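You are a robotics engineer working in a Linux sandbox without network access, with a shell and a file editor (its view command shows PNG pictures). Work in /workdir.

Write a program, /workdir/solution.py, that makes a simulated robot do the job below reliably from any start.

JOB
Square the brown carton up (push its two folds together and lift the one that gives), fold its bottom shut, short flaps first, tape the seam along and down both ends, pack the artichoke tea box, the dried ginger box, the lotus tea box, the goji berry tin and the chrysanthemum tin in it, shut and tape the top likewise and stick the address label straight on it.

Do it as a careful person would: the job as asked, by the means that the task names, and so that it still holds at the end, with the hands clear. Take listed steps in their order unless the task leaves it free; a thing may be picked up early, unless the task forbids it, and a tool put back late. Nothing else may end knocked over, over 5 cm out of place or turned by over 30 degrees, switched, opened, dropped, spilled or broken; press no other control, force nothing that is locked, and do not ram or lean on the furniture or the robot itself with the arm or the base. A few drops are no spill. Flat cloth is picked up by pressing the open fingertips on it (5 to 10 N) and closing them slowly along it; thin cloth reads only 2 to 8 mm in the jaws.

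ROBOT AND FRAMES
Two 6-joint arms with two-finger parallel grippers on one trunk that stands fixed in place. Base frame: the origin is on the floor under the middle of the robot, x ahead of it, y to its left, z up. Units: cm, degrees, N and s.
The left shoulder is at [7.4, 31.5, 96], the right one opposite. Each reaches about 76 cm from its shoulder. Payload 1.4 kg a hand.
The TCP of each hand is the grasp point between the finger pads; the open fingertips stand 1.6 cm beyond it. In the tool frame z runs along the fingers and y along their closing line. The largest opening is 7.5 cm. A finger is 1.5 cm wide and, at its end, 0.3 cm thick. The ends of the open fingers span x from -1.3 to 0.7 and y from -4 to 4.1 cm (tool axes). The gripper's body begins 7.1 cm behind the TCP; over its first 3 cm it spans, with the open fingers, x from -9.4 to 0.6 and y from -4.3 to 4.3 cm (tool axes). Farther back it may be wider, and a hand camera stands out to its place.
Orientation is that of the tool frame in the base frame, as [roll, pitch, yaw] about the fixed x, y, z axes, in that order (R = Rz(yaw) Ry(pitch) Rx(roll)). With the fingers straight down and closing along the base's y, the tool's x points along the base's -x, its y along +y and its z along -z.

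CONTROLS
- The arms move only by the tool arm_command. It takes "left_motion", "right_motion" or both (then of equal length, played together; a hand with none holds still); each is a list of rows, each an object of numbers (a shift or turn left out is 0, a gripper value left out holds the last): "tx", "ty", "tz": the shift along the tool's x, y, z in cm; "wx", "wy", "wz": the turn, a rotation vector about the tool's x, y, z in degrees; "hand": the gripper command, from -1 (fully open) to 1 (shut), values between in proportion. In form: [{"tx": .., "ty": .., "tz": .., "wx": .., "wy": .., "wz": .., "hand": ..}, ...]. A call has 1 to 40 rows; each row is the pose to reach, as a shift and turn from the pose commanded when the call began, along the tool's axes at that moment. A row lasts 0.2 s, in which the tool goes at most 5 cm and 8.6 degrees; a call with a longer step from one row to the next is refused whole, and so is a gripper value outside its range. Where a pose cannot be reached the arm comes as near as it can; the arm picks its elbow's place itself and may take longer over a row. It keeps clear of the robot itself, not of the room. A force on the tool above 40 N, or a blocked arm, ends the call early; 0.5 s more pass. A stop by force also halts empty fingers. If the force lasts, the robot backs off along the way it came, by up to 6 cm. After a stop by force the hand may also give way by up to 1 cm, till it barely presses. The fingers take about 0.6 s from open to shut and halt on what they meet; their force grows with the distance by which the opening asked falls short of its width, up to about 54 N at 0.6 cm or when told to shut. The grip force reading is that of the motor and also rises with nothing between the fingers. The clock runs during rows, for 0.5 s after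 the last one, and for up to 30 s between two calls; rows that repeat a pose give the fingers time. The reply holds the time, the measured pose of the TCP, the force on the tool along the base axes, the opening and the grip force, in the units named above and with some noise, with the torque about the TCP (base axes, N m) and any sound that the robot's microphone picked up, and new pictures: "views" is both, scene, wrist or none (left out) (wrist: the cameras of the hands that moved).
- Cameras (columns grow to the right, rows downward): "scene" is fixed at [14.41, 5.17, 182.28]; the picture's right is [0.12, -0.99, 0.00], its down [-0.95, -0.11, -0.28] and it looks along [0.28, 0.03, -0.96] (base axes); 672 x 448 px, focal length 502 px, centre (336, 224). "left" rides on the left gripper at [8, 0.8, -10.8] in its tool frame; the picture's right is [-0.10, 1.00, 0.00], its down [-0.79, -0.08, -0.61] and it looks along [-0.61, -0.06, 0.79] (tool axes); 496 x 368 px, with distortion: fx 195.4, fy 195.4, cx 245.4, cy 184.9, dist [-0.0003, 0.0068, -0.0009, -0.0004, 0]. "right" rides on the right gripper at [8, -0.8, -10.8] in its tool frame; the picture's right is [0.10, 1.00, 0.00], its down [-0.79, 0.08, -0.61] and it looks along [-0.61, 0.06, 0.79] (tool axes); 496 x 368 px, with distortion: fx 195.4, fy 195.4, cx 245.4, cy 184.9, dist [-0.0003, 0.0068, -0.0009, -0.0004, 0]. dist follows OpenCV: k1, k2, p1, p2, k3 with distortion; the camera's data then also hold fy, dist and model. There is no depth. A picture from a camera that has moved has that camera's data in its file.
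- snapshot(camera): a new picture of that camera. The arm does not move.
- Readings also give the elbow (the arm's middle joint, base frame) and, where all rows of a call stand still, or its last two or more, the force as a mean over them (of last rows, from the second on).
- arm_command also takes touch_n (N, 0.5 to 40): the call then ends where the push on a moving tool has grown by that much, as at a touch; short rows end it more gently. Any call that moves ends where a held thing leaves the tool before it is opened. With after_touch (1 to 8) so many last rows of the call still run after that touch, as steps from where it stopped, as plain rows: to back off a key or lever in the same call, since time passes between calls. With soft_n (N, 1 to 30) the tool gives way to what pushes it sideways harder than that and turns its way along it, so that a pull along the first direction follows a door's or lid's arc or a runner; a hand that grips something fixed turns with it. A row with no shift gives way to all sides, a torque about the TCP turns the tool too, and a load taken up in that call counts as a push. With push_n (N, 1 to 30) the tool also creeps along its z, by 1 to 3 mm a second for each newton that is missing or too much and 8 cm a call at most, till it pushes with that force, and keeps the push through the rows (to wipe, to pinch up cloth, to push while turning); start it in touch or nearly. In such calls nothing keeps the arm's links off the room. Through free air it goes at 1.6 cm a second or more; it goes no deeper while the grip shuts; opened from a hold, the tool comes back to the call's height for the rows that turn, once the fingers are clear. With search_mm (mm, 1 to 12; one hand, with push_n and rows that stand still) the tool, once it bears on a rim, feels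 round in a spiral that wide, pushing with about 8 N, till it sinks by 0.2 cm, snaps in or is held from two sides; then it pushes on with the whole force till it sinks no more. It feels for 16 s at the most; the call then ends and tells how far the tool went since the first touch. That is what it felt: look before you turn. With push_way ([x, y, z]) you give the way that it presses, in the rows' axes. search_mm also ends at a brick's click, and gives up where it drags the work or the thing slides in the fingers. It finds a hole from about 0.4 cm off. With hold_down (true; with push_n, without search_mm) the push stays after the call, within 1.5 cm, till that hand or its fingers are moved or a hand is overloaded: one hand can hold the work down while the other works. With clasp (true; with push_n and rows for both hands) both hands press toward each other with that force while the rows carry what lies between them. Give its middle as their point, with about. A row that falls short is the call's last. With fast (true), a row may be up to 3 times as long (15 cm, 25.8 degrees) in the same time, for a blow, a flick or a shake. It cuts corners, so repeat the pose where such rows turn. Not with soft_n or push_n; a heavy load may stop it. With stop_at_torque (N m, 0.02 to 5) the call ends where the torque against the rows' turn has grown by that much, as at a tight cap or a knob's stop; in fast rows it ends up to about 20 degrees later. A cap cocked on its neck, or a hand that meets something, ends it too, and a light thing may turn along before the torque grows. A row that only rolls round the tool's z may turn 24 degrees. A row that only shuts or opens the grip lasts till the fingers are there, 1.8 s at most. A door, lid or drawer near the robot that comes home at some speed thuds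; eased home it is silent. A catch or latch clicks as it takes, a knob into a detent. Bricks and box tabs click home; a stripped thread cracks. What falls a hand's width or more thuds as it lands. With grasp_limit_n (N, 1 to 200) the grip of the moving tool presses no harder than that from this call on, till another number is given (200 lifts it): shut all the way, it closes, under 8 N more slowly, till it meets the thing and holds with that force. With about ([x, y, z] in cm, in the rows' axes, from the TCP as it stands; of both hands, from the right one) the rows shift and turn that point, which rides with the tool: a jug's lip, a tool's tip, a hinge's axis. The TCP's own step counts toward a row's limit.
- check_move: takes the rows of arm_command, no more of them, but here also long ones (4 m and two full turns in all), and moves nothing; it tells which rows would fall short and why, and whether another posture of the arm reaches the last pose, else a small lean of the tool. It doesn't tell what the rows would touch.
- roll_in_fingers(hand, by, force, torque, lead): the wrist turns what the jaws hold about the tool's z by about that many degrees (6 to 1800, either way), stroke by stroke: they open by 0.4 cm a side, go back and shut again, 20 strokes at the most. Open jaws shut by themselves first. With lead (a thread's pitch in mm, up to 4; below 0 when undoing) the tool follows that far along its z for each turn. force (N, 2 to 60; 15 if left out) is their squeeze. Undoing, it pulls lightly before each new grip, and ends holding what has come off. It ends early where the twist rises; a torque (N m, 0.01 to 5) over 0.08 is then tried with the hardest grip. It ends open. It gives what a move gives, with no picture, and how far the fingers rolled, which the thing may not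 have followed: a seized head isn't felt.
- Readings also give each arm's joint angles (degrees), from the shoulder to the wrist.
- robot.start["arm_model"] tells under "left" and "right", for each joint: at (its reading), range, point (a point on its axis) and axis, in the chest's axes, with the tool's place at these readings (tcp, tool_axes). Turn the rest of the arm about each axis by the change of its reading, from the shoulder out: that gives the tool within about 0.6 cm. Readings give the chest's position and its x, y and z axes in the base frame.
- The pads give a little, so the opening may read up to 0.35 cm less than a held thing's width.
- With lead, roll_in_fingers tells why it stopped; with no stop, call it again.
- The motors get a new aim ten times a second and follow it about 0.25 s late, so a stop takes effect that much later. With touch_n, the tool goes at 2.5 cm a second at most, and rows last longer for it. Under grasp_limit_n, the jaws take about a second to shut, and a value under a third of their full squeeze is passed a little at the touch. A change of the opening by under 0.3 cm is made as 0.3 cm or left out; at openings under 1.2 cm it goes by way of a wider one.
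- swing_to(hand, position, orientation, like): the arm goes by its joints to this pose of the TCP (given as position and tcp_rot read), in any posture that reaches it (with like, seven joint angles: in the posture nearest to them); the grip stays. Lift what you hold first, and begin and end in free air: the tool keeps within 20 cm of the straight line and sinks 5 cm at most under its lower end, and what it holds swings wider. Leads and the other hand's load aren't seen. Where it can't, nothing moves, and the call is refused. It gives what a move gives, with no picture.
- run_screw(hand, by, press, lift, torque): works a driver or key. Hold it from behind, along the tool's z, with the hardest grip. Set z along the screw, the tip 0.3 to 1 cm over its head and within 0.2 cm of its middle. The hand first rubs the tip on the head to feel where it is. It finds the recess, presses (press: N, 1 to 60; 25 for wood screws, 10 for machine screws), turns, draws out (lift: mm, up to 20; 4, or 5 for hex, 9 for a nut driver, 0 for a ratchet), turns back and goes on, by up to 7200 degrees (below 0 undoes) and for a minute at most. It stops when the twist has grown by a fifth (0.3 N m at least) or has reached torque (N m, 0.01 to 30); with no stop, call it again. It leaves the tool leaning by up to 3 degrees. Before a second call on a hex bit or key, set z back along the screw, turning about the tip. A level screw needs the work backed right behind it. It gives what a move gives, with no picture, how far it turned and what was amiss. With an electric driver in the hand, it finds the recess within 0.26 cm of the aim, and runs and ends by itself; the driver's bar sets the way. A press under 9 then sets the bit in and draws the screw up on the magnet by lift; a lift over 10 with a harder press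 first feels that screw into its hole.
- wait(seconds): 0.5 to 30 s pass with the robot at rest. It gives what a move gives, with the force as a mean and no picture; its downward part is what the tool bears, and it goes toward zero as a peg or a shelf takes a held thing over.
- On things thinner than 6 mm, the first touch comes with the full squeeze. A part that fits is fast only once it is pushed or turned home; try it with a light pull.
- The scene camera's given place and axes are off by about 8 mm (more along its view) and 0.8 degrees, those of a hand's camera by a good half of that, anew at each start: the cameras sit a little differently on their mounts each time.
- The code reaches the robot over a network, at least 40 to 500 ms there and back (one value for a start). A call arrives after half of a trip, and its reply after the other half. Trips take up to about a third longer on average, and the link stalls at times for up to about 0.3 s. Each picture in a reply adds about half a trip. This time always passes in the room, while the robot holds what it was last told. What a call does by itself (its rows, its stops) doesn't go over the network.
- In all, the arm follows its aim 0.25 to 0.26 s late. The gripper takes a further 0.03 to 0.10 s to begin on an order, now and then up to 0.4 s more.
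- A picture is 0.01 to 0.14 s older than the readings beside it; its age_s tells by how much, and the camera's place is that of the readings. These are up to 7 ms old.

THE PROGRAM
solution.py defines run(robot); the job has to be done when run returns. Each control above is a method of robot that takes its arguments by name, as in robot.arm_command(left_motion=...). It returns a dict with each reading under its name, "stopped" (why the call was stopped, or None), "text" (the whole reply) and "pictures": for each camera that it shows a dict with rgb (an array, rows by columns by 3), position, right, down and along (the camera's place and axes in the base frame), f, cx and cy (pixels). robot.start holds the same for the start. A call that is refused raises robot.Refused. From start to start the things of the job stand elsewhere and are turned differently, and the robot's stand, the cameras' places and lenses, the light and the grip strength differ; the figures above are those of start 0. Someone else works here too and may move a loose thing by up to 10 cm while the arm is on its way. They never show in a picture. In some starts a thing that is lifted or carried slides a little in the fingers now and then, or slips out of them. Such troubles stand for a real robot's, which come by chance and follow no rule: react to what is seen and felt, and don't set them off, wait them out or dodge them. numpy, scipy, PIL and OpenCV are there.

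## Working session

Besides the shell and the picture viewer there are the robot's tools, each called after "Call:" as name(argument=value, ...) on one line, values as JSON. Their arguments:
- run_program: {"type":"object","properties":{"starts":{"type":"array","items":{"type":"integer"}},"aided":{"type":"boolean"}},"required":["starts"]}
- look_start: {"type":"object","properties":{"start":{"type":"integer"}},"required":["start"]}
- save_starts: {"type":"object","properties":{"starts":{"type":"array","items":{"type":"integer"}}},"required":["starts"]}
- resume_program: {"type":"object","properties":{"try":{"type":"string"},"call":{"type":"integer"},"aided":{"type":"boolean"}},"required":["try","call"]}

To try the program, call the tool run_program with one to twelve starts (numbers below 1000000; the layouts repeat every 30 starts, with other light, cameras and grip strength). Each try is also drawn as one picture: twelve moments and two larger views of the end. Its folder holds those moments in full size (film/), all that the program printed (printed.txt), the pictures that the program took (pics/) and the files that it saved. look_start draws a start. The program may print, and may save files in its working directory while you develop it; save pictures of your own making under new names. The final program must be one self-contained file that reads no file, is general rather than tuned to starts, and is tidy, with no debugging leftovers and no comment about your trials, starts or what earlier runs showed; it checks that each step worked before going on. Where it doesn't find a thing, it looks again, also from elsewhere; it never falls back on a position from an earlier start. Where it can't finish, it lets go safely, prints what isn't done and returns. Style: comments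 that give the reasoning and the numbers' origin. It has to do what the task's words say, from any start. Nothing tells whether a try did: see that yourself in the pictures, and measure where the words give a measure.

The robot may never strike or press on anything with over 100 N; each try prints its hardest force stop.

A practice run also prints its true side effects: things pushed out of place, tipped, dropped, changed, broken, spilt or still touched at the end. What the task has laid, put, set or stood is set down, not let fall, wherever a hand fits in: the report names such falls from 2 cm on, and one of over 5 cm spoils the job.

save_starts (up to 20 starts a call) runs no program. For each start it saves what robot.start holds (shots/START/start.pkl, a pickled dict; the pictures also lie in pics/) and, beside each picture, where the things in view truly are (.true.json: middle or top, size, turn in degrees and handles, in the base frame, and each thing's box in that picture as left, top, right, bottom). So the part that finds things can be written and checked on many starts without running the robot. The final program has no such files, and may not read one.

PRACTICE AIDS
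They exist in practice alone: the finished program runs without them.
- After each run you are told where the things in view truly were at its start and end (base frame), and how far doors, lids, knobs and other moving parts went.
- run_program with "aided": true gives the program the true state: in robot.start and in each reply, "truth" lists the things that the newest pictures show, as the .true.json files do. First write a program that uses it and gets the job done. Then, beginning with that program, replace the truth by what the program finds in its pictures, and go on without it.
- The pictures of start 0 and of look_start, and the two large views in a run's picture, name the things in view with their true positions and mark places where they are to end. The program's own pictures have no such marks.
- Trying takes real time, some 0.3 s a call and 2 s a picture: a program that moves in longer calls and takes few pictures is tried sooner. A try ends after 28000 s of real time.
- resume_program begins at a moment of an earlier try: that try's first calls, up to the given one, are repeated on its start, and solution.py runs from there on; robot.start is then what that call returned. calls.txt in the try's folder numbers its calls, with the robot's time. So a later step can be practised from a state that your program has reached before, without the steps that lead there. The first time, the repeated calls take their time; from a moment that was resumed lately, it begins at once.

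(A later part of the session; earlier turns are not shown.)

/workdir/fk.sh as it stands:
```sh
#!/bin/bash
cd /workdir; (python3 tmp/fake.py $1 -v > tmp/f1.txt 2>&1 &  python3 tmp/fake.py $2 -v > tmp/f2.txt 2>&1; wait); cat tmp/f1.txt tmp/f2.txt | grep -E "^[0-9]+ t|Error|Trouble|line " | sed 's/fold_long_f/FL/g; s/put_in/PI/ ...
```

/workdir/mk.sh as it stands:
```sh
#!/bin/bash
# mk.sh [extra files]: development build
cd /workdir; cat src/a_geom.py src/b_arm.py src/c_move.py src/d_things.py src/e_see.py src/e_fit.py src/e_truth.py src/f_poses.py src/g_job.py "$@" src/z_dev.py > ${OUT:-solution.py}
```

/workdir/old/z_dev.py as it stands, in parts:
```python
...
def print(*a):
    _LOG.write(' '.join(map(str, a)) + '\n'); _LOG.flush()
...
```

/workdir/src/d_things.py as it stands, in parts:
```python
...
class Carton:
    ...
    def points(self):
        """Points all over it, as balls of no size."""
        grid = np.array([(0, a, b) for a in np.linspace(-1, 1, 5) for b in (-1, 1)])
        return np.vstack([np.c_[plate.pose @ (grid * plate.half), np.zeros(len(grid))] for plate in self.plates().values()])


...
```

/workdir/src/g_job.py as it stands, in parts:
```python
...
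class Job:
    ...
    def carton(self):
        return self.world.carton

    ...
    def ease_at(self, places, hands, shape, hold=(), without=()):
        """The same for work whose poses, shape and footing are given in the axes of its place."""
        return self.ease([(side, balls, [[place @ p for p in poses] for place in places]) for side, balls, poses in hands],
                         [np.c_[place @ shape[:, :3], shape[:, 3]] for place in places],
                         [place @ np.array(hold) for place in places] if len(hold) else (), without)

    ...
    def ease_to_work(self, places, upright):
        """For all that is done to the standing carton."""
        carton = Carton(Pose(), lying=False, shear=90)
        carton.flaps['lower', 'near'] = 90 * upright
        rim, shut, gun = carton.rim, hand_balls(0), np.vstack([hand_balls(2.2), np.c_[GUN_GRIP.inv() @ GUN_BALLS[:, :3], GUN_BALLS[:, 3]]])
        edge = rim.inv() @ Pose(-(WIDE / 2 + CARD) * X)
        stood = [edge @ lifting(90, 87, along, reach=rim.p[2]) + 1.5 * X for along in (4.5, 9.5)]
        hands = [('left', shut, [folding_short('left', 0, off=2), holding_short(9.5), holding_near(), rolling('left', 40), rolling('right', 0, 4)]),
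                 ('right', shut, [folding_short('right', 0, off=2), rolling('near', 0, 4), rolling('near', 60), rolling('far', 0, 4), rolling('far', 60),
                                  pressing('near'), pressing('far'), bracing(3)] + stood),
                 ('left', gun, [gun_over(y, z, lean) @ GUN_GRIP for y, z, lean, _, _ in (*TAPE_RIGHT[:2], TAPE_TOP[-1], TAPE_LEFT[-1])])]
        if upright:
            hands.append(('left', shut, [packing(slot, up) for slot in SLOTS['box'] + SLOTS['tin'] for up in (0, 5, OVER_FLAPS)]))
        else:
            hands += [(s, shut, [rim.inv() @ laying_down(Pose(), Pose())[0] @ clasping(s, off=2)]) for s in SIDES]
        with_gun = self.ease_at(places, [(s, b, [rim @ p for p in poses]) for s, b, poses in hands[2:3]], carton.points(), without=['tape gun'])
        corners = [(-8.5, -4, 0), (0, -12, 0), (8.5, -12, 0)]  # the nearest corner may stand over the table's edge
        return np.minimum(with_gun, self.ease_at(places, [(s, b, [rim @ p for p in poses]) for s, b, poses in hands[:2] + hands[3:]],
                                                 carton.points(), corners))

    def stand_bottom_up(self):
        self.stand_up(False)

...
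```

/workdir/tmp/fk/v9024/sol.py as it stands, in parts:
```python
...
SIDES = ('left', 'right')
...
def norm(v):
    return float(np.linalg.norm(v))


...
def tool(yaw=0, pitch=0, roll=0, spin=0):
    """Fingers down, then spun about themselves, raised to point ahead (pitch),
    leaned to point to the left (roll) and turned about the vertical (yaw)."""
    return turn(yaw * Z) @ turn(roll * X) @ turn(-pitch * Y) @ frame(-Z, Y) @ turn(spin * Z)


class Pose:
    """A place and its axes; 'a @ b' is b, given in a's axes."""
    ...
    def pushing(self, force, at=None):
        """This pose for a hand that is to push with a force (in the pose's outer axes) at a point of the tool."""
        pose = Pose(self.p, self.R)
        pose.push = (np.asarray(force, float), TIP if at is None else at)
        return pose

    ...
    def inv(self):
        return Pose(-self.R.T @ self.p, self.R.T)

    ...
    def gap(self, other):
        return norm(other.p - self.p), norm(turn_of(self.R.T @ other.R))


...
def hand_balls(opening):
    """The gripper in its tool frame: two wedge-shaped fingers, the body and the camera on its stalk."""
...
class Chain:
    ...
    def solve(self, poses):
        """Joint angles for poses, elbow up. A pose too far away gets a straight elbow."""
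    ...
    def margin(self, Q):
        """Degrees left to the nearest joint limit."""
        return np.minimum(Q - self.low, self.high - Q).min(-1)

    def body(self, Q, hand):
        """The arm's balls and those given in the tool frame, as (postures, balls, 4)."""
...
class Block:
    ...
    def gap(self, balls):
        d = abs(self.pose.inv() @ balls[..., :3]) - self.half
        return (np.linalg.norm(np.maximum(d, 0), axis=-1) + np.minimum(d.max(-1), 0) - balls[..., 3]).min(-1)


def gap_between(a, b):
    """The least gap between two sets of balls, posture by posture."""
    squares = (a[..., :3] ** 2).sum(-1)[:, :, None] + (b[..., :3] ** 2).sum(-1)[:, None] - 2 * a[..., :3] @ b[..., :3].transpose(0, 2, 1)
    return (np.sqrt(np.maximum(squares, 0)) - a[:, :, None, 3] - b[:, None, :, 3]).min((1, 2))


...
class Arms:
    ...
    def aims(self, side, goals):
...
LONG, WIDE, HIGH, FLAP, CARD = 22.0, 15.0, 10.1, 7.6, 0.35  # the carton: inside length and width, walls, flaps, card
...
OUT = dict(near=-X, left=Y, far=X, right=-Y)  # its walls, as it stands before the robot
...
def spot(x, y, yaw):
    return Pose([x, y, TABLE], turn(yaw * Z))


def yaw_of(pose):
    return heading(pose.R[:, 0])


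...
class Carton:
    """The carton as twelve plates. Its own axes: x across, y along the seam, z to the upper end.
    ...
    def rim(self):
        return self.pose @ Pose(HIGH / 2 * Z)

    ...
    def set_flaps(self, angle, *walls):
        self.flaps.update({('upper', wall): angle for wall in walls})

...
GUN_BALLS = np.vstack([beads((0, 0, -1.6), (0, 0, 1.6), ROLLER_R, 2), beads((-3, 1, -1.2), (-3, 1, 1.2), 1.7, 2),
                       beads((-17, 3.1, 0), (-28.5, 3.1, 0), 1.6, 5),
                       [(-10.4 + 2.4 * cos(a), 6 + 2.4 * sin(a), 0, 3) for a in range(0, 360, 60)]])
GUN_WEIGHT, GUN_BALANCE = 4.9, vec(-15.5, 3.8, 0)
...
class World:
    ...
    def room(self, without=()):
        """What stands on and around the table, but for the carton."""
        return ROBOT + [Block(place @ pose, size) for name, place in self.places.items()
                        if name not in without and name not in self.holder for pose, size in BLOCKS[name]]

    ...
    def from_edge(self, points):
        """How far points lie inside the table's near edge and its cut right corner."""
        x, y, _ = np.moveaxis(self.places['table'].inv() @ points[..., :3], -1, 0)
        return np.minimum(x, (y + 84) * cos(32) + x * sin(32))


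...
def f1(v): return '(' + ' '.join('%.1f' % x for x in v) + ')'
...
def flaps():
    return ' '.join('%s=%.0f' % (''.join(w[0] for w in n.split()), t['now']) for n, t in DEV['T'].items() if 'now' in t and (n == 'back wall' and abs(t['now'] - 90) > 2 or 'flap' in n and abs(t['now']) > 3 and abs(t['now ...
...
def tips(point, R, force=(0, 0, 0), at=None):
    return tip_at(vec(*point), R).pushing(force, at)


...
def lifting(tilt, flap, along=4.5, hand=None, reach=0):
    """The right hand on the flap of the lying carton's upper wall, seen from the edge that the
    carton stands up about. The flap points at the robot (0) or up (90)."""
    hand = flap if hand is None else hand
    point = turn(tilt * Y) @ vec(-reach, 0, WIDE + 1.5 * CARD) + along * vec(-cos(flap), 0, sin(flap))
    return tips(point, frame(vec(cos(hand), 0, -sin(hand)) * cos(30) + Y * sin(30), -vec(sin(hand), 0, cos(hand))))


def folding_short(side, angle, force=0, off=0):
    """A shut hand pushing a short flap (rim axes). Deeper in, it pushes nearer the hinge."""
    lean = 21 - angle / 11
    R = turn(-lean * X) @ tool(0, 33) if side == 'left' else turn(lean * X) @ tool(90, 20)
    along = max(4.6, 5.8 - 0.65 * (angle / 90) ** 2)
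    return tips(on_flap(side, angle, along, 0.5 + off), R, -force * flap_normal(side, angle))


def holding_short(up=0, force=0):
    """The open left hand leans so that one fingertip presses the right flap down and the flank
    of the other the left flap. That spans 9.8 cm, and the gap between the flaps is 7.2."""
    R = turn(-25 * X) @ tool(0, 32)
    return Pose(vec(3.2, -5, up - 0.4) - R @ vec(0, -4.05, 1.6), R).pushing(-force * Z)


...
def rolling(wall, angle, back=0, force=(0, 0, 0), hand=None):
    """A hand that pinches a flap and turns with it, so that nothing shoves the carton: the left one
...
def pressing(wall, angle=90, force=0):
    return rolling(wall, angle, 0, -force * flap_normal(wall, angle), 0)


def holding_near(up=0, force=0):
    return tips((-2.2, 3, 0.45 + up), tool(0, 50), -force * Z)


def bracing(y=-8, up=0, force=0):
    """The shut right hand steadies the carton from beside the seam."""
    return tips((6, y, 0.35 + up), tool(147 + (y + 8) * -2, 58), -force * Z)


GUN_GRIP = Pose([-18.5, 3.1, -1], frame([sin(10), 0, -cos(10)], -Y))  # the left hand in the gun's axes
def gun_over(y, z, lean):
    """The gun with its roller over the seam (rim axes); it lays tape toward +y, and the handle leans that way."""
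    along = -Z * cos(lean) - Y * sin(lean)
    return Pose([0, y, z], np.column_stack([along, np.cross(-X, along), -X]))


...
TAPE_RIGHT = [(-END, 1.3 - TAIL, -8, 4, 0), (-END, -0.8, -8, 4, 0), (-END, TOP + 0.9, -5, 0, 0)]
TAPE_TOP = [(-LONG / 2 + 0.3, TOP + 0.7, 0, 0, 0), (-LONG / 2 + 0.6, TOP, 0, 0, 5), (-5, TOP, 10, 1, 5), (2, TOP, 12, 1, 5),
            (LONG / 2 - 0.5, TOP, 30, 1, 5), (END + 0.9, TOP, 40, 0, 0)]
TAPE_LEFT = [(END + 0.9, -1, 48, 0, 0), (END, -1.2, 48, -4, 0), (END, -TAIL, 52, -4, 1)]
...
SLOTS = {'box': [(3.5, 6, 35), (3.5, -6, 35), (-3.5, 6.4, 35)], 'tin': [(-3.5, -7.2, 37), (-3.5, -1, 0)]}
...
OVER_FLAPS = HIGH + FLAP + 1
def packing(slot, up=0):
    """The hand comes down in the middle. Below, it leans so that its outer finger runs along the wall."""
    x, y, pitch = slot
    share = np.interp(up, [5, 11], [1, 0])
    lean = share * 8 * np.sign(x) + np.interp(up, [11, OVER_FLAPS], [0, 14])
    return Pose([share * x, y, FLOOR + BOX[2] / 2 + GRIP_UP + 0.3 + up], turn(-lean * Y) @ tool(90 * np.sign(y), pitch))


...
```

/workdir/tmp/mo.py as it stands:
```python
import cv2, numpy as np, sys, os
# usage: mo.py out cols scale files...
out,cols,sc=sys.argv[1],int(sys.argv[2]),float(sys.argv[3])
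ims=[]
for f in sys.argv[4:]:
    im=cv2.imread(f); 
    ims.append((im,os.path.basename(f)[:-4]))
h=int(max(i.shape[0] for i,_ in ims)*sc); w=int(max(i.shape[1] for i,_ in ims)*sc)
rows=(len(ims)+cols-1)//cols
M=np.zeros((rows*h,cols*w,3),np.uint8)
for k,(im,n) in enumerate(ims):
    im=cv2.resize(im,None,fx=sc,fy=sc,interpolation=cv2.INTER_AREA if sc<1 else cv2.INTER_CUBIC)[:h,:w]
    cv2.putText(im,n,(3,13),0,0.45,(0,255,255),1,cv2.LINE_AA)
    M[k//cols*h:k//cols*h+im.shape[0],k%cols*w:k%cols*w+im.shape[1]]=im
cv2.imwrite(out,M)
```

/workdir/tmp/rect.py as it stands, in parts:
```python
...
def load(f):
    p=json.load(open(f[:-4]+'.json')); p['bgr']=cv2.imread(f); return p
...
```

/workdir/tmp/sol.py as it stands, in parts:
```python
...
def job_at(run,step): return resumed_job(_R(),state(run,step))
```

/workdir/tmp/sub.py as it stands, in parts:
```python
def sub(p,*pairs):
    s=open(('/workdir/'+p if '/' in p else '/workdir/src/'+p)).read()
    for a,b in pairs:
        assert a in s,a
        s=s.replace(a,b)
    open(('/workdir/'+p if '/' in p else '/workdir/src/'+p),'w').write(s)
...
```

```bash
cd /workdir; cat tmp/fake.py; cat tmp/b2.py; cat tmp/sol.py; cat tmp/res.py; cat tmp/sub.py
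```

```text
"""offline stand-in: python tmp/fake.py STARTS [-v]: kinematics + clearance only"""
import sys,pickle,json,os,glob,importlib.util,numpy as np,re
d='/workdir/tmp/fk/%d'%os.getpid(); os.makedirs(d,exist_ok=True); os.chdir(d)
sp=importlib.util.spec_from_file_location('sol','/workdir/solution.py'); S=importlib.util.module_from_spec(sp); sp.loader.exec_module(S)
from scipy.spatial.transform import Rotation
S.STIFFNESS=S.STIFFNESS*1e4
class Refused(Exception): pass
def truth(n):
    L=lambda k:{t['name']:t for f in sorted(glob.glob('/workdir/shots/%d/pics/000_*.true.json'%k)) for t in json.load(open(f))['things']}
    T,N=L(n),L(29); sh=np.round((np.array(T['lotus tea box']['centre'])-N['lotus tea box']['centre'])/5)*5 if n not in(2,24) else np.array([-5*(n==2),0,0])
    for k in('red tape gun','brown carton',*S.GOODS):
        if k not in T: T[k]=dict(N[k],centre=(N[k]['centre']+sh).tolist())
    T['back wall']=dict(name='back wall',now=178)
    return [t for k,t in T.items() if not k.startswith('brown carton ')]
class FakeEyes:
    def __init__(s,robot,arms,world):
        s.arms,s.world,s.seen=arms,world,{}; s.T={t['name']:t for t in robot.start['truth']}
        s.mount={h:arms.read[h].inv()@S.View(h,robot.start['pictures'][h]).read for h in S.SIDES}
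    def survey(s):
        S.DEV['T']=dict(s.T); w=s.world; P=w.places
        for k in S.LOOSE: P[k]=S.thing_truth(k)
        P['address label']=S.Pose(P['address label'].p,S.turn(S.wrap(S.yaw_of(P['address label']),180)*S.Z)); P['label feeder']=P['address label']@S.FEEDER_PLACE
        P['table']=S.spot(*(np.round((P['tape gun'].p[:2]-[34.4,14.9])/5)*5+[29.9,47.5]),0); P['instruction board']=P['table']@S.Pose([37.8,-55.1,0])
        w.carton=S.carton_truth(S.Carton(S.spot(42,-6,0))); S.DEV['T']={}; return []
    def look_at_carton(s,*a,**k): s.arms.robot.t+=2; return True
    look_at=look_at_held=look_at_carton
    def doubt(s,*a,**k): pass
    save=restore=doubt
    place=S.Eyes.place
    def shows(s,m,p,n): return np.ones(len(p))*(m!='white')
S.Eyes=FakeEyes; S.show_look=S.film=lambda *a:None; S.pack_state=lambda j:None; S.ATTEMPTS=1
class Fake:
    Refused=Refused; FAKE=1
    def __init__(s,n):
        s.start=pickle.load(open('/workdir/shots/%d/start.pkl'%n,'rb')); s.start['truth']=truth(n)
        s.K={h:S.Chain(s.start,h) for h in S.SIDES}; s.T={h:s.K[h].pose(np.array(s.start[h+'_joint angles'])[S.JOINTS]) for h in S.SIDES}; s.w={h:7.5 for h in S.SIDES}; s.t=0
        s.T={h:S.Pose(s.start[h+'_position'],Rotation.from_euler('xyz',s.start[h+'_tcp_rot'],degrees=True).as_matrix()) for h in S.SIDES}
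    def reply(s,text='',stopped=None):
        r=dict(s.start,text=text,stopped=stopped,clock=s.t); r.pop('truth')
        for h in S.SIDES:
            T=s.T[h]; r[h+'_position']=T.p.tolist(); r[h+'_tcp_rot']=Rotation.from_matrix(T.R).as_euler('xyz',degrees=True).tolist(); r[h+'_joint angles']=np.insert(s.K[h].solve([T])[0],2,0).tolist(); r[h+'_width']=s.w[h]
        return r
    def snapshot(s,camera): s.t+=.2; return s.reply()
    def wait(s,seconds): s.t+=seconds; return s.reply()
    def swing_to(s,**k): return s.reply()
    def arm_command(s,left_motion=None,right_motion=None,**kw):
        M={h:m for h,m in(('left',left_motion),('right',right_motion)) if m}; n=len(next(iter(M.values()))); W={}; B={}; w=s.job.world
        f=sys._getframe(); names=[]
        while f: names.append((f.f_code.co_name,f.f_lineno,f.f_locals)); f=f.f_back
        top=[x for x in names if x[2].get('self') is s.job][0]; travel=any(x[0]=='travel' for x in names)
        for h in S.SIDES:
            P=[s.T[h]@S.Pose([r['tx'],r['ty'],r['tz']],S.turn([r['wx'],r['wy'],r['wz']])) for r in M[h]] if h in M else [s.T[h]]*n
            for a,b in zip([s.T[h]]+P,P):
                dd,an=a.gap(b)
                if dd>5 or an>8.6: raise Refused('long row %s %.1f %.1f'%(h,dd,an))
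            s.T[h]=P[-1]
            if h in M and 'hand' in M[h][-1]:
                s.w[h]=(1-M[h][-1]['hand'])*3.75
                if s.w[h]==0 and not travel: s.w[h]={'stand_up':.3,'pinch':.3,'take_gun':2.2,'put_in':S.GRIPPED.get(top[2].get('name')),'take_label':.02}.get(top[0],0)
            Q=s.K[h].solve(P); B[h]=s.K[h].body(Q,np.vstack([S.hand_balls(s.w[h]),s.job.arms.held[h]]))
            if h not in M: continue
            m=np.minimum(Q-s.K[h].low,s.K[h].high-Q).min(0); W['%s j%d'%(h[0],m.argmin()+1)]=(m.min(),4)
            near=[] if travel else {'put_in':[top[2].get('name')],'put_back':[top[2].get('name')],'take_gun':['tape gun'],'take_label':['address label','label feeder'],'stick_label':['address label'],'smooth_label':['address label']}.get(top[0],[])
            for b in w.room(without=near): W['%s %s'%(h[0],'x'.join('%.0f'%v for v in b.half*2))]=min(W.get('%s %s'%(h[0],'x'.join('%.0f'%v for v in b.half*2)),(99,0)),(b.gap(B[h][:,4:]).min(),.5))
            if w.carton:
                W[h[0]+' table']=(w.table().gap(B[h][:,4:]).min(),1 if travel else -1.6)
                if travel: W[h[0]+' carton']=(min(b.gap(B[h][:,4:]).min() for b in w.carton.plates().values()),1)
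        W['arms']=(S.gap_between(B['left'],B['right']).min(),3)
        s.t+=.2*n+.8; bad=' '.join('%s=%.1f'%(k,v) for k,(v,lim) in W.items() if v<lim)
        return s.reply('CLEAR %s:%d%s '%(top[0],top[1],'T'*travel)+bad if bad else '')
if __name__=='__main__':
    for n in eval('[%s]'%sys.argv[1]) if ':' not in sys.argv[1] else range(*map(int,sys.argv[1].split(':'))):
        f=Fake(n); S._LOG.seek(0); S._LOG.truncate(); S.DEV.update(n=0,T={})
        try: S.run(f)
        finally:
            L=open('log.txt').read().split('\n'); worst={}
            if '-v' in sys.argv: print('\n'.join(l for l in L if re.search('CLEAR|place|==|route|grasp|TROUBLE',l)))
            for a in L:
                m=re.search(r'CLEAR (\w+):\d+(T?) (.*)',a)
                for k,v in re.findall(r'([a-z]+ ?[\w]*)=(-?[\d.]+)',m[3]) if m else []: key=m[1][:11]+m[2]+':'+k.replace(' ','.'); worst[key]=min(worst.get(key,99),float(v))
            print(n,'t%.0f'%f.t,'E',*[l.split('ease ')[1] for l in L if l.startswith('place')],'G',*[l.split('ease ')[1] for l in L if l.startswith('grasp')],*['%s=%.1f'%k for k in worst.items()],flush=True)
exec(open('/workdir/tmp/sol.py').read())
import sys
rng=np.random.default_rng(int(sys.argv[1]))
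cases=[]
for run in ('029_start0','029_start7','029_start18','029_start24','029_start2'):
    j=job_at(run,4)
    for up in (0,1):
        c=Carton(j.carton.place,False,90); c.flaps['lower','near']=90*up; c.set_flaps(90,*OUT)
        cases.append((j,c))
    print(run,f1([*c.place.p[:2],yaw_of(c.place)]))
gun=np.vstack([hand_balls(2.2), np.c_[GUN_GRIP.inv() @ GUN_BALLS[:, :3], GUN_BALLS[:, 3]]])
ST=[(-END-1.7,-4,-8,0,0),(-END,-4,-8,4,0),(-END,TOP+1,-5,0,0),(-10,TOP,0,0,5),(-5,TOP,10,1,5),(2,TOP,12,1,5),(10.5,TOP,35,1,5)]
L=[]
for j,c in cases:
    a=j.arms; a.fault={s:np.zeros(6) for s in SIDES}; a.load['left']=GUN_WEIGHT*Z, GUN_GRIP.inv()@GUN_BALANCE
    g=GUN_GRIP.inv(); P=[c.rim@(gun_over(y,z,l)@GUN_GRIP).pushing((0,o,-d),g.p) for y,z,l,o,d in ST]
    L.append(a.chain['left'].body(a.chain['left'].solve(P+a.aims('left',P)),gun))
hb=hand_balls(0)
def score(v,show=False):
    x,y,yaw,pitch,roll,spin=v; out=[]
    for (j,c),lb in zip(cases,L):
        a=j.arms; k=a.chain['right']; R=tool(yaw,pitch,roll,spin)
        P=[c.rim@tips((x,y,.35+3),R),c.rim@tips((x,y,.35),R,-10*Z)]; P+=a.aims('right',P[1:]); Q=k.solve(P); B=k.body(Q,hb)
        m=k.margin(Q).min()/6; arms=min(gap_between(np.repeat(B[i:i+1],len(lb),0),lb).min() for i in (1,2))-1
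        room=min(b.gap(B[:2,4:]).min() for b in j.world.room()); 
        body=np.c_[P[1]@hb[hb[:,2]<-3,:3],hb[hb[:,2]<-3,3]]; own=c.plates()['upper','far'].gap(body)+1
        out.append((m,arms,room,own))
    out=np.array(out)
    if show: print(np.round(v,1),out.min(0),np.median(out,0),Q[1])
    return np.minimum(out.min(1),3).mean()+out.min()
#
def detail(v,f=10):
    x,y,yaw,pitch,roll,spin=v; print(v)
    for i in (0,3):
        (j,c),lb=cases[i],L[i]; a=j.arms; k=a.chain['right']; R=tool(yaw,pitch,roll,spin)
        P=[c.rim@tips((x,y,.35),R,-f*Z)]; P+=a.aims('right',P); Q=k.solve(P); B=k.body(Q,hb)
        print('  aim tip',f1(c.rim.inv()@(P[1]@TIP)),'q',f1(Q[0]),f1(Q[1]))
        for r in (0,1):
            o=[]
            for s in range(len(ST)):
                l=lb[s+r*len(ST)]; d=np.linalg.norm(l[:,None,:3]-B[r][None,:,:3],axis=2)-l[:,None,3]-B[r][None,:,3]; u,w=np.unravel_index(d.argmin(),d.shape); o.append('%.1f(%d,%d)'%(d.min(),u-len(l),w))
            print('  ',r,*o)
for v in ((6,-8,147,58,0,0),(6,0,131,58,0,0),(6.5,-6,132,68,0,60),(6.5,-4,135,58,0,60),(6.5,-4,135,62,0,30)): detail(v)
import sys,pickle,importlib.util,numpy as np,os,json
os.makedirs('/workdir/tmp/fk/x',exist_ok=True); os.chdir('/workdir/tmp/fk/x')
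sp=importlib.util.spec_from_file_location('sol','/workdir/solution.py'); S=importlib.util.module_from_spec(sp); sp.loader.exec_module(S)
globals().update({k:getattr(S,k) for k in dir(S) if not k.startswith('__')})
np.set_printoptions(precision=1)
st=pickle.load(open('/workdir/shots/29/start.pkl','rb')); K={h:Chain(st,h) for h in SIDES}
def dat(run): return [json.loads(l) for l in open('/workdir/runs/%s/dat.jsonl'%run)]
def state(run,step): return open_state([d for d in dat(run) if d.get('step')==step][-1]['state'])
def replies(run): return {d['n']:d['r'] for d in dat(run) if 'r' in d}
def rd(r,s): return Pose(r[s+'_position'],Rotation.from_euler('xyz',r[s+'_tcp_rot'],degrees=True).as_matrix())
def qq(r,s): return np.array(r[s+'_joint angles'])[JOINTS]
class _R:
    class Refused(Exception): pass
def job_at(run,step): return resumed_job(_R(),state(run,step))
"""res.py RUN:STEP ... -> tmp/r.py with the states; prints the calls to resume from"""
import sys,json
R=[]
for a in sys.argv[1:]:
    run,step=a.split(':'); f='/workdir/runs/%s/state.jsonl'%run
    import os
    d=[d for d in map(json.loads,open(f if os.path.exists(f) else '/workdir/runs/%s/dat.jsonl'%run)) if d.get('step')==int(step)][-1]
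    R.append(dict(d,run=run)); print(run,d['name'],'call',d['state']['n'])
open('/workdir/tmp/r.py','w').write('\nRESUME = json.loads(%r)\n'%json.dumps(R))
def sub(p,*pairs):
    s=open(('/workdir/'+p if '/' in p else '/workdir/src/'+p)).read()
    for a,b in pairs:
        assert a in s,a
        s=s.replace(a,b)
    open(('/workdir/'+p if '/' in p else '/workdir/src/'+p),'w').write(s)
def between(p,a,b,new):
    s=open(('/workdir/'+p if '/' in p else '/workdir/src/'+p)).read(); i=s.index(a); j=s.index(b,i+1) if b else len(s)
    open(('/workdir/'+p if '/' in p else '/workdir/src/'+p),'w').write(s[:i]+new+s[j:])
```

```bash
cd /workdir; ./mk.sh /dev/null; time ./fk.sh 29,7 18,21 900; grep -h -E "lay_strip|place|==" tmp/f1.txt | cut -c1-160 | head -60
```

```text
29 t693 E 3.0 3.0 2.1 5.2 4.2 2.4 2.1 3.5 3.5 G 0.7 1.7 1.0 2.2 1.5 5.8 PI:l.11x11x6=0.2 approachT:l.j3=3.7 lay_strip:arms=2.4 approachT:arms=1.3 stick_label:arms=-0.9
7 t704 E 0.2 0.7 1.6 2.9 4.0 2.1 1.3 3.2 3.0 G 0.7 1.8 1.0 2.2 1.5 2.6 approachT:r.24x84x5=0.2 PF:l.11x11x6=-0.1 PF:r.24x84x5=0.2 PF:r.11x8x0=-0.4 PF:r.12x12x8=-0.7 overbend:l.11x11x6=-0.1 overbend:l.5x5x4=0.1 lay_strip:arms=0.1 PI:l.11x11x6=0.2 reach_forT:l.j4=3.9 approachT:arms=1.2 stick_label:arms=-1.6
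18 t708 E 2.4 2.9 1.6 5.4 4.2 2.5 1.5 3.4 3.5 G 0.7 2.0 1.0 1.4 1.6 4.0 PI:l.11x11x6=0.2 approachT:l.j4=3.7 approachT:arms=1.3 stick_label:arms=-0.9
21 t690 E 0.8 0.7 1.6 3.8 4.0 2.1 1.7 3.3 3.4 G 0.5 1.8 1.0 2.2 1.5 1.4 PF:l.11x11x6=0.0 PF:r.11x8x0=0.4 lay_strip:arms=1.2 PI:l.11x11x6=0.2 approachT:arms=1.6 stick_label:arms=-2.1
== 0 finding the things: call 1, clock 0, cpu 0.0
== 1 squaring the carton: call 3, clock 3, cpu 0.0
place (41.0 -5.1 -6.3) ease 3.0
place (46.9 -7.3 -17.4) ease 3.0
== 2 standing it bottom up: call 24, clock 59, cpu 1.0
place (44.0 1.0 -40.3) ease 2.1
== 3 folding the bottom shut: call 33, clock 82, cpu 2.0
== 4 taping the bottom: call 74, clock 172, cpu 2.8
place view ease 5.2
place view ease 4.2
== 5 laying it on its side: call 95, clock 255, cpu 4.4
place (50.0 -4.0 -18.0) ease 2.4
== 6 standing it upright: call 108, clock 280, cpu 6.0
place (42.0 -0.1 -36.6) ease 2.1
== 7 packing: call 117, clock 305, cpu 7.0
== 8 folding the top shut: call 168, clock 451, cpu 10.0
== 9 taping the top: call 209, clock 541, cpu 10.6
   >> 220  CLEAR lay_strip:2049 arms=2.4
place view ease 3.5
place view ease 3.5
== 10 sticking the label on: call 230, clock 624, cpu 11.5
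== 11 smoothing the label: call 244, clock 660, cpu 11.7
== end: call 253, clock 693, cpu 11.9
29 t693 E 3.0 3.0 2.1 5.2 4.2 2.4 2.1 3.5 3.5 G 0.7 1.7 1.0 2.2 1.5 5.8 tack:arms=3.0 put_in:l.11x11x6=0.2 put_in:l.8x5x4=0.5 approachT:l.j3=3.7 lay_strip:arms=
== 0 finding the things: call 1, clock 0, cpu 0.0
== 1 squaring the carton: call 3, clock 4, cpu 0.0
place (33.3 3.4 -1.1) ease 0.2
place (43.2 1.2 -1.7) ease 0.7
== 2 standing it bottom up: call 24, clock 58, cpu 0.9
place (42.6 0.6 -34.1) ease 1.6
== 3 folding the bottom shut: call 33, clock 81, cpu 1.7
== 4 taping the bottom: call 74, clock 171, cpu 2.4
   >> 85  CLEAR lay_strip:2049 arms=1.9
place view ease 2.9
place view ease 4.0
== 5 laying it on its side: call 95, clock 254, cpu 3.3
place (46.5 -4.4 -18.1) ease 2.1
== 6 standing it upright: call 108, clock 279, cpu 4.6
place (39.8 0.7 -27.5) ease 1.3
== 7 packing: call 117, clock 303, cpu 5.6
== 8 folding the top shut: call 169, clock 463, cpu 9.5
== 9 taping the top: call 210, clock 552, cpu 10.2
   >> 221  CLEAR lay_strip:2049 arms=0.1
place view ease 3.2
place view ease 3.0
== 10 sticking the label on: call 231, clock 635, cpu 11.1
== 11 smoothing the label: call 245, clock 670, cpu 11.5
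== end: call 254, clock 704, cpu 11.7
7 t704 E 0.2 0.7 1.6 2.9 4.0 2.1 1.3 3.2 3.0 G 0.7 1.8 1.0 2.2 1.5 2.6 approachT:r.24x84x5=0.2 push_folds:l.11x11x6=-0.1 push_folds:r.24x84x5=0.2 push_folds:r.1
real	0m26.628s
user	0m48.954s
sys	0m1.230s
```

```bash
cd /workdir; cat > tmp/b3.py <<'E'
exec(open('/workdir/tmp/sol.py').read())
import sys
j=job_at('029_start7',4); a=j.arms; a.fault={s:np.zeros(6) for s in SIDES}; a.load['left']=GUN_WEIGHT*Z, GUN_GRIP.inv()@GUN_BALANCE
gun=np.vstack([hand_balls(2.2), np.c_[GUN_GRIP.inv() @ GUN_BALLS[:, :3], GUN_BALLS[:, 3]]]); hb=hand_balls(0)
ST=TAPE_RIGHT+TAPE_TOP
def go(place,up,br):
    c=Carton(spot(*place),False,90); c.flaps['lower','near']=90*up; c.set_flaps(90,*OUT)
    g=GUN_GRIP.inv(); P=[c.rim@(gun_over(y,z,l)@GUN_GRIP).pushing((0,o,-d),g.p) for y,z,l,o,d in ST]
    k=a.chain['right']; R=[c.rim@br]; out=[]
    for PP,RR in ((P,R),(a.aims('left',P),a.aims('right',R))):
        lb=a.chain['left'].body(a.chain['left'].solve(PP),gun); Q=k.solve(RR); B=k.body(Q,hb)[0]
        o=[]
        for l in lb:
            d=np.linalg.norm(l[:,None,:3]-B[None,:,:3],axis=2)-l[:,None,3]-B[None,:,3]; u,w=np.unravel_index(d.argmin(),d.shape); o.append((d.min(),u-len(l),w))
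        out.append(o)
    return out,k.margin(Q)[0],Q[0]
if __name__=='__main__':
  for place,up in (((39.8,.7,-27.5),1),((42.6,.6,-34),0),((42,0,-36.6),1)):
    for br in (bracing(0,10),tips((6.3,-3.5,.35),tool(122,63,0,50),-10*Z),tips((6.3,-3.5,.35),tool(112,63,0,50),-10*Z),tips((6.3,-3.5,.35),tool(142,63,0,50),-10*Z),tips((6.3,-3.5,.35),tool(132,70,0,50),-10*Z)):
        out,m,Q=go(place,up,br); print(place,up,'m%.0f'%m,f1(Q))
        for o in out: print('   ',*['%.1f(%d,%d)'%x for x in o])
E
python3 tmp/b3.py
```

```text
(39.8, 0.7, -27.5) 1 m34 (13.8 55.2 74.6 53.7 35.5 -43.2)
    0.8(-8,4) 0.5(-16,2) 2.0(-16,2) 2.0(-16,2) 1.7(-16,3) 2.5(-16,3) 5.8(-8,5) 6.0(-16,3) 3.4(-15,19) 5.6(-15,19) 12.9(-15,19)
    -0.1(-4,2) 0.6(-7,3) 1.8(-16,3) 2.5(-16,3) 2.0(-16,3) 1.9(-30,5) 3.3(-4,3) 5.7(-30,6) 6.0(-15,19) 7.9(-6,33) 15.9(-5,33)
(39.8, 0.7, -27.5) 1 m35 (13.3 45.3 94.1 29.1 36.7 -22.9)
    0.1(-16,3) 2.7(-16,2) 3.5(-6,14) 3.5(-6,14) 2.3(-7,5) 2.8(-7,5) 4.8(-13,32) 5.1(-13,32) 3.3(-15,19) 5.7(-15,19) 12.9(-15,19)
    0.1(-30,5) 1.1(-16,2) 2.5(-7,5) 3.3(-7,5) 2.8(-16,3) 2.0(-30,6) 2.6(-15,32) 4.0(-13,32) 5.7(-15,19) 7.9(-5,33) 16.7(-5,33)
(39.8, 0.7, -27.5) 1 m38 (13.4 38.3 109.2 8.1 39.9 -4.7)
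    0.5(-7,5) 0.9(-6,15) 0.7(-6,15) 0.7(-6,15) 1.8(-7,6) 2.9(-30,7) 3.6(-13,32) 3.9(-13,32) 3.3(-15,19) 5.7(-15,19) 13.0(-15,19)
    -0.2(-30,6) 0.4(-13,14) 1.6(-13,14) 2.2(-5,14) 2.2(-13,32) 0.7(-3,7) 0.8(-4,7) 2.4(-13,32) 5.3(-6,32) 7.9(-5,33) 17.5(-5,33)
(39.8, 0.7, -27.5) 1 m8 (14.8 69.0 48.5 80.1 36.3 -62.3)
    -0.9(-30,3) -0.8(-7,3) 0.6(-7,3) 0.6(-7,3) 1.1(-8,3) 1.8(-30,3) 3.6(-4,3) 4.5(-4,3) 3.4(-15,19) 5.6(-15,19) 12.8(-15,19)
    -4.1(-4,3) -0.5(-9,3) 0.8(-25,3) 2.4(-8,3) 2.9(-24,3) -2.9(-4,3) -1.4(-4,3) 3.0(-4,3) 6.3(-15,19) 7.8(-6,33) 15.2(-5,33)
(39.8, 0.7, -27.5) 1 m27 (12.3 58.6 72.8 56.1 29.2 -48.2)
    1.3(-24,3) 0.6(-16,2) 2.1(-16,2) 2.1(-16,2) 2.2(-7,3) 3.5(-16,3) 6.3(-13,32) 6.2(-15,20) 3.4(-15,19) 5.7(-15,19) 12.9(-15,19)
    -0.9(-4,2) 1.0(-8,3) 2.5(-8,3) 2.8(-16,3) 2.9(-16,3) 1.3(-4,3) 2.5(-4,3) 6.2(-30,5) 6.2(-15,19) 9.0(-6,33) 17.2(-5,33)
(42.6, 0.6, -34) 0 m31 (12.2 47.6 71.5 56.7 35.9 -32.5)
    1.8(-30,5) 2.2(-16,3) 3.2(-7,5) 3.2(-7,5) 3.3(-8,5) 3.9(-30,6) 5.7(-30,6) 6.2(-30,6) 3.4(-15,19) 5.6(-15,19) 12.9(-15,19)
    -1.2(-4,3) 2.5(-8,4) 3.5(-30,5) 4.6(-16,3) 4.4(-30,6) 1.2(-4,5) 1.8(-4,5) 5.7(-30,6) 6.4(-15,19) 8.2(-6,33) 16.1(-5,33)
(42.6, 0.6, -34) 0 m36 (12.0 37.0 91.1 33.5 38.1 -13.0)
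    1.8(-30,6) 2.4(-7,6) 3.3(-7,6) 3.3(-7,6) 3.4(-7,5) 3.8(-30,7) 4.8(-13,32) 5.1(-13,32) 3.3(-15,19) 5.7(-15,19) 12.9(-15,19)
    0.2(-4,5) 2.1(-15,14) 3.3(-30,7) 3.7(-15,21) 3.8(-13,32) 0.9(-4,6) 1.6(-4,6) 4.3(-13,32) 6.0(-15,19) 8.4(-6,33) 16.9(-5,33)
(42.6, 0.6, -34) 0 m40 (12.4 29.4 105.5 15.7 42.4 3.2)
    1.3(-30,7) 0.9(-6,15) 0.7(-6,15) 0.7(-6,15) 2.4(-6,15) 3.1(-30,7) 3.6(-13,32) 3.9(-13,32) 3.3(-15,19) 5.7(-15,19) 13.0(-15,19)
    -1.3(-4,6) 0.8(-15,14) 1.9(-13,32) 2.4(-13,32) 2.5(-13,32) -0.2(-4,7) 0.8(-4,7) 2.7(-13,32) 5.7(-15,20) 8.4(-5,33) 17.8(-5,33)
(42.6, 0.6, -34) 0 m3 (13.0 63.8 41.6 85.4 35.7 -52.7)
    -1.7(-4,3) 1.9(-9,3) 2.8(-7,4) 2.8(-7,4) 2.5(-4,3) 0.4(-4,3) 2.6(-4,3) 3.2(-4,3) 3.4(-15,19) 5.6(-15,19) 12.8(-15,19)
    -3.3(-5,3) -1.1(-4,3) -0.3(-4,3) 3.9(-4,3) 1.9(-4,3) -2.0(-5,3) 0.5(-5,3) 2.1(-4,3) 6.6(-15,19) 8.1(-6,33) 15.3(-5,33)
(42.6, 0.6, -34) 0 m27 (10.7 48.7 73.9 53.7 29.4 -33.9)
    2.3(-30,5) 2.7(-16,3) 3.9(-7,5) 3.9(-7,5) 4.0(-7,4) 4.4(-30,5) 6.4(-13,32) 6.2(-15,20) 3.4(-15,19) 5.7(-15,19) 12.9(-15,19)
    -1.1(-4,3) 3.0(-30,5) 3.7(-30,5) 4.8(-15,20) 5.3(-30,5) 1.3(-4,3) 2.3(-4,5) 6.3(-4,6) 6.6(-15,19) 9.3(-6,33) 17.4(-15,19)
(42, 0, -36.6) 1 m34 (11.4 48.6 87.6 36.6 36.2 -28.7)
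    2.5(-7,4) 4.1(-16,2) 5.5(-16,2) 5.5(-16,2) 4.3(-7,5) 4.7(-7,4) 6.1(-13,32) 6.2(-15,20) 3.4(-15,19) 5.6(-15,19) 12.9(-15,19)
    2.2(-4,2) 3.2(-7,3) 4.5(-7,4) 3.9(-15,20) 4.6(-13,32) 3.3(-30,5) 3.7(-15,32) 5.5(-13,32) 6.0(-15,19) 7.9(-6,33) 16.2(-5,33)
(42, 0, -36.6) 1 m37 (11.3 40.7 104.1 14.2 38.8 -9.6)
    2.7(-7,4) 3.7(-6,15) 3.5(-6,14) 3.5(-6,14) 4.1(-7,6) 4.6(-7,5) 4.8(-13,32) 5.1(-13,32) 3.3(-15,19) 5.7(-15,19) 12.9(-15,19)
    1.6(-30,5) 1.7(-15,14) 2.9(-13,32) 3.0(-15,20) 3.2(-13,32) 3.0(-15,32) 2.3(-15,32) 3.9(-13,32) 5.7(-15,19) 8.1(-5,33) 17.0(-5,33)
(42, 0, -36.6) 1 m42 (11.8 35.3 116.6 -3.3 43.5 5.9)
    2.2(-30,7) 0.9(-6,15) 0.7(-6,15) 0.7(-6,15) 2.4(-6,15) 3.8(-15,14) 3.6(-13,32) 3.9(-13,32) 3.3(-15,19) 5.7(-15,19) 13.0(-15,19)
    0.5(-3,7) 0.9(-13,14) 1.3(-13,32) 2.0(-15,21) 1.9(-13,32) 0.9(-4,7) 1.3(-15,32) 2.4(-13,32) 5.5(-6,32) 8.1(-5,33) 17.9(-5,33)
(42, 0, -36.6) 1 m26 (12.1 59.7 66.1 62.1 35.6 -49.0)
    2.4(-9,3) 2.2(-7,3) 3.5(-7,3) 3.5(-7,3) 3.1(-7,3) 4.5(-8,4) 6.7(-15,20) 6.5(-15,20) 3.4(-15,19) 5.6(-15,19) 12.8(-15,19)
    -1.1(-4,2) 2.0(-8,3) 3.3(-8,3) 4.4(-7,3) 4.8(-8,4) 1.3(-4,3) 2.6(-4,3) 6.8(-30,5) 6.3(-15,19) 7.7(-6,33) 15.3(-5,33)
(42, 0, -36.6) 1 m28 (9.9 50.4 89.1 32.6 29.6 -29.0)
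    3.4(-7,4) 4.3(-16,2) 5.6(-16,2) 5.6(-16,2) 5.0(-7,4) 5.3(-7,4) 6.4(-13,32) 6.2(-15,20) 3.4(-15,19) 5.7(-15,19) 12.9(-15,19)
    1.9(-4,2) 3.5(-7,3) 4.4(-15,32) 4.1(-15,20) 5.3(-16,3) 4.0(-30,5) 4.5(-4,6) 6.0(-15,32) 6.2(-15,19) 9.1(-6,33) 17.4(-5,33)
```

```bash
cd /workdir; cp -r src old/src_ctx13a; cat > tmp/ed.py <<'E'
from sub import *
sub('g_job.py',
("""        corners = [(-8.5, -4, 0), (0, -12, 0), (8.5, -12, 0)]  # the nearest corner may stand over the table's edge
        return np.minimum(with_gun, self.ease_at(places, [(s, b, [rim @ p for p in poses]) for s, b, poses in hands[:2] + hands[3:]],
                                                 carton.points(), corners))
""","""        corners = [(-8.5, -4, 0), (0, -12, 0), (8.5, -12, 0)]  # the nearest corner may stand over the table's edge
        others = self.ease_at(places, [(s, b, [rim @ p for p in poses]) for s, b, poses in hands[:2] + hands[3:]], carton.points(), corners)
        bodies = [self.arms.chain[s].body(self.arms.chain[s].solve([place @ rim @ pose for place in places]), balls)
                  for s, balls, pose in (('left', gun, hands[2][2][0]), ('right', shut, bracing()))]
        return np.min([with_gun, others, gap_between(*bodies) - 1.5], axis=0)  # the gun's roll comes near the right elbow
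"""))
E
cd tmp; python3 ed.py; cd ..; ./mk.sh /dev/null;  ./fk.sh 29,7,4 18,21,2 900; grep -h -E "lay_strip|place \(" tmp/f1.txt tmp/f2.txt | cut -c1-100 | tr '\n' ';'
```

```text
29 t699 E 3.0 3.0 2.1 5.2 4.2 2.4 1.7 3.4 3.5 G 0.7 2.0 1.0 2.2 1.5 5.8 PI:l.11x11x6=0.2 reach_forT:l.j4=3.7 approachT:arms=1.3 stick_label:arms=-0.9
7 t701 E 0.2 0.7 1.5 3.7 4.1 2.2 0.5 4.1 3.7 G 0.7 1.8 1.0 2.2 1.5 2.6 approachT:r.24x84x5=0.2 PF:l.11x11x6=-0.1 PF:r.24x84x5=0.2 PF:r.11x8x0=-0.4 PF:r.12x12x8=-0.7 overbend:l.11x11x6=-0.1 overbend:l.5x5x4=0.1 PI:l.11x11x6=0.2 approachT:l.j4=4.0 lay_strip:l.24x84x5=0.5 lay_strip:arms=2.1 approachT:arms=1.2 stick_label:arms=-1.6
4 t699 E 0.8 0.8 1.5 3.7 4.1 2.2 0.1 3.6 3.0 G 0.7 1.3 1.0 2.2 1.4 2.0 PF:l.11x11x6=-0.0 PI:l.11x11x6=0.2 approachT:l.j4=3.9 reach_forT:l.j4=3.8 lay_strip:arms=1.7 lay_strip:l.18x20x14=0.1 approachT:arms=1.5 stick_label:arms=-2.1
18 t708 E 2.4 2.9 1.5 5.4 4.2 2.5 1.5 3.4 3.5 G 0.7 2.0 1.0 1.4 1.6 4.0 PI:l.11x11x6=0.2 approachT:l.j4=3.7 approachT:arms=1.3 stick_label:arms=-0.9
21 t689 E 0.8 0.7 1.5 3.4 4.1 2.1 1.2 3.3 3.3 G 0.5 2.1 1.0 2.2 1.5 1.4 PF:l.11x11x6=0.0 PF:r.11x8x0=0.4 PI:l.11x11x6=0.2 lay_strip:arms=2.5 approachT:arms=1.6 stick_label:arms=-2.1
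2 t692 E 2.8 1.7 2.1 5.9 4.2 2.4 1.2 3.7 3.6 G 0.9 0.4 2.4 1.9 1.7 4.4 drag_into_p:r.11x8x0=0.5 PI:l.11x11x6=0.4 lay_strip:arms=2.9 approachT:arms=1.2 stick_label:arms=-0.9
place (41.0 -5.1 -6.3) ease 3.0;place (46.9 -7.3 -17.4) ease 3.0;place (44.0 1.0 -40.3) ease 2.1;place (50.0 -4.0 -18.0) ease 2.4;place (42.1 0.7 -38.8) ease 1.7;place (33.3 3.4 -1.1) ease 0.2;place (43.2 1.2 -1.7) ease 0.7;place (42.6 1.7 -36.4) ease 1.5;place (46.5 -3.6 -16.6) ease 2.2;place (39.0 2.6 -30.5) ease 0.5;   >> 220  CLEAR lay_strip:2051 l 24x84x5=0.5 arms=2.1;7 t701 E 0.2 0.7 1.5 3.7 4.1 2.2 0.5 4.1 3.7 G 0.7 1.8 1.0 2.2 1.5 2.6 approachT:r.24x84x5=0.2 push_;place (33.3 0.8 2.2) ease 0.8;place (43.4 -2.1 0.5) ease 0.8;place (42.6 1.7 -36.4) ease 1.5;place (46.5 -3.6 -16.6) ease 2.2;place (40.7 2.1 -30.6) ease 0.1;   >> 220  CLEAR lay_strip:2051 arms=1.7;   >> 222  CLEAR lay_strip:2058 l 18x20x14=0.1;4 t699 E 0.8 0.8 1.5 3.7 4.1 2.2 0.1 3.6 3.0 G 0.7 1.3 1.0 2.2 1.4 2.0 push_folds:l.11x11x6=-0.0 tac;place (47.9 -3.9 -18.8) ease 2.4;place (46.8 -9.8 -15.7) ease 2.9;place (45.5 -0.8 -40.8) ease 1.5;place (52.1 -5.6 -16.3) ease 2.5;place (45.5 1.1 -38.7) ease 1.5;place (34.2 5.6 -1.6) ease 0.8;place (43.3 3.7 -0.7) ease 0.7;place (42.6 1.7 -36.4) ease 1.5;place (46.5 -3.6 -16.6) ease 2.1;place (39.8 6.3 -27.9) ease 1.2;   >> 220  CLEAR lay_strip:2051 arms=2.5;21 t689 E 0.8 0.7 1.5 3.4 4.1 2.1 1.2 3.3 3.3 G 0.5 2.1 1.0 2.2 1.5 1.4 push_folds:l.11x11x6=0.0 pus;place (35.5 -3.5 -4.2) ease 2.8;place (46.1 -3.0 -7.6) ease 1.7;place (44.0 1.0 -40.3) ease 2.1;place (50.0 -4.0 -18.0) ease 2.4;place (40.6 2.3 -34.5) ease 1.2;   >> 220  CLEAR lay_strip:2051 arms=2.9;2 t692 E 2.8 1.7 2.1 5.9 4.2 2.4 1.2 3.7 3.6 G 0.9 0.4 2.4 1.9 1.7 4.4 drag_into_p:r.11x8x0=0.5 tack;
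```

```bash
cd /workdir; cat > tmp/w1.py <<'E'
exec(open('/workdir/tmp/sol.py').read())
import sys
j=job_at('029_start7',4); a=j.arms
carton = Carton(Pose(), lying=False, shear=90); carton.flaps['lower', 'near'] = 90
rim, shut, gun = carton.rim, hand_balls(0), np.vstack([hand_balls(2.2), np.c_[GUN_GRIP.inv() @ GUN_BALLS[:, :3], GUN_BALLS[:, 3]]])
edge = rim.inv() @ Pose(-(WIDE / 2 + CARD) * X)
stood = [edge @ lifting(90, 87, along, reach=rim.p[2]) + 1.5 * X for along in (4.5, 9.5)]
hands = [('left', shut, [folding_short('left', 0, off=2), holding_short(9.5), holding_near(), rolling('left', 40), rolling('right', 0, 4)]),
         ('right', shut, [folding_short('right', 0, off=2), rolling('near', 0, 4), rolling('near', 60), rolling('far', 0, 4), rolling('far', 60), pressing('near'), pressing('far'), bracing(3)] + stood),
         ('left', gun, [gun_over(y, z, lean) @ GUN_GRIP for y, z, lean, _, _ in (*TAPE_RIGHT[:2], TAPE_TOP[-1], TAPE_LEFT[-1])]),
         ('left', shut, [packing(slot, up) for slot in SLOTS['box'] + SLOTS['tin'] for up in (0, 5, OVER_FLAPS)])]
for pl in ((39,2.6,-30.5),(42.6,1.7,-36.4),(42,3,-36),(41,4,-38)):
    place=spot(*pl); print(pl)
    for s,b,poses in hands:
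        k=a.chain[s]; Q=k.solve([place@rim@p for p in poses]); B=k.body(Q,b)[:,4:]; m=np.minimum(Q-k.low,k.high-Q)
        blocks=j.world.room(['tape gun']); G=np.array([bl.gap(B) for bl in blocks])
        print('  ',s,*['%d:%s'%(i,'j%d=%.0f'%(m[i].argmin()+1,m[i].min()) if m[i].min()/8<G[:,i].min() else '%s=%.1f'%('x'.join('%.0f'%v for v in 2*blocks[G[:,i].argmin()].half),G[:,i].min())) for i in range(len(Q)) if min(m[i].min()/8,G[:,i].min())<2])
    sh=np.c_[place@carton.points()[:,:3],carton.points()[:,3]]
    print('   shape',*['%s=%.1f'%('x'.join('%.0f'%v for v in 2*bl.half),bl.gap(sh)) for bl in j.world.room() if bl.gap(sh)<3], j.world.from_edge(place@np.array([(-8.5, -4, 0), (0, -12, 0), (8.5, -12, 0)])))
print({k:f1([*p.p,yaw_of(p)]) for k,p in j.world.places.items()})
E
python3 tmp/w1.py
```

```text
(39, 2.6, -30.5)
   left
   right 1:24x84x5=1.2
   left 1:24x84x5=0.5 3:18x20x14=0.5
   left 2:j6=16
   shape 1x43x31=2.9 5x5x4=2.2 [10.5 13.8 21.1]
(42.6, 1.7, -36.4)
   left
   right
   left 3:18x20x14=-3.3
   left
   shape 1x43x31=-0.6 5x5x4=2.9 [14.3 16.4 23.2]
(42, 3, -36)
   left
   right
   left 3:18x20x14=-3.3
   left
   shape 1x43x31=-0.3 5x5x4=1.6 [13.6 15.8 22.7]
(41, 4, -38)
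   left
   right 1:24x84x5=1.0
   left 1:24x84x5=1.2 3:18x20x14=-3.3
   left
   shape 1x43x31=0.4 5x5x4=0.6 [12.7 14.5 21.2]
{'table': '(19.1 47.3 74.0 0.0)', 'instruction board': '(56.4 -8.2 74.0 5.2)', 'tape gun': '(22.1 15.4 76.9 -92.9)', 'address label': '(40.9 -35.4 81.5 23.2)', 'label feeder': '(43.8 -34.2 77.7 23.9)', 'artichoke tea box': '(54.2 31.4 76.8 -89.8)', 'dried ginger box': '(46.8 31.4 76.7 -90.1)', 'lotus tea box': '(39.4 31.4 76.9 -90.3)', 'goji berry tin': '(51.9 20.6 76.8 -6.0)', 'chrysanthemum tin': '(42.1 20.6 76.7 6.0)'}
```

```bash
cd /workdir; python3 - <<'E'
import json,glob
for n in (0,2,4,7,13,18,21,29):
    T={t['name']:t for f in sorted(glob.glob('shots/%d/pics/000_*.true.json'%n)) for t in json.load(open(f))['things']}
    if n==0: print(list(T))
    print(n,[(k,T[k].get('centre'),T[k].get('size')) for k in T if 'orna' in k or 'shirt' in k])
E
ls shots/7/pics; python3 tmp/mo.py /workdir/tmp/a.png 2 0.8 shots/7/pics/000_scene.png shots/18/pics/000_scene.png
```

```text
['brown carton', 'artichoke tea box', 'brown carton inside', 'dried ginger box', 'lotus tea box', 'goji berry tin', 'chrysanthemum tin', 'address label', 'brown carton right bottom flap', 'brown carton back bottom flap', 'label feeder', 'red tape gun', 'brown carton back wall']
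0 []
2 []
4 []
7 []
13 []
18 []
21 []
29 []
000_left.json
000_left.png
000_left.true.json
000_right.json
000_right.png
000_right.true.json
000_scene.json
000_scene.png
000_scene.true.json
```

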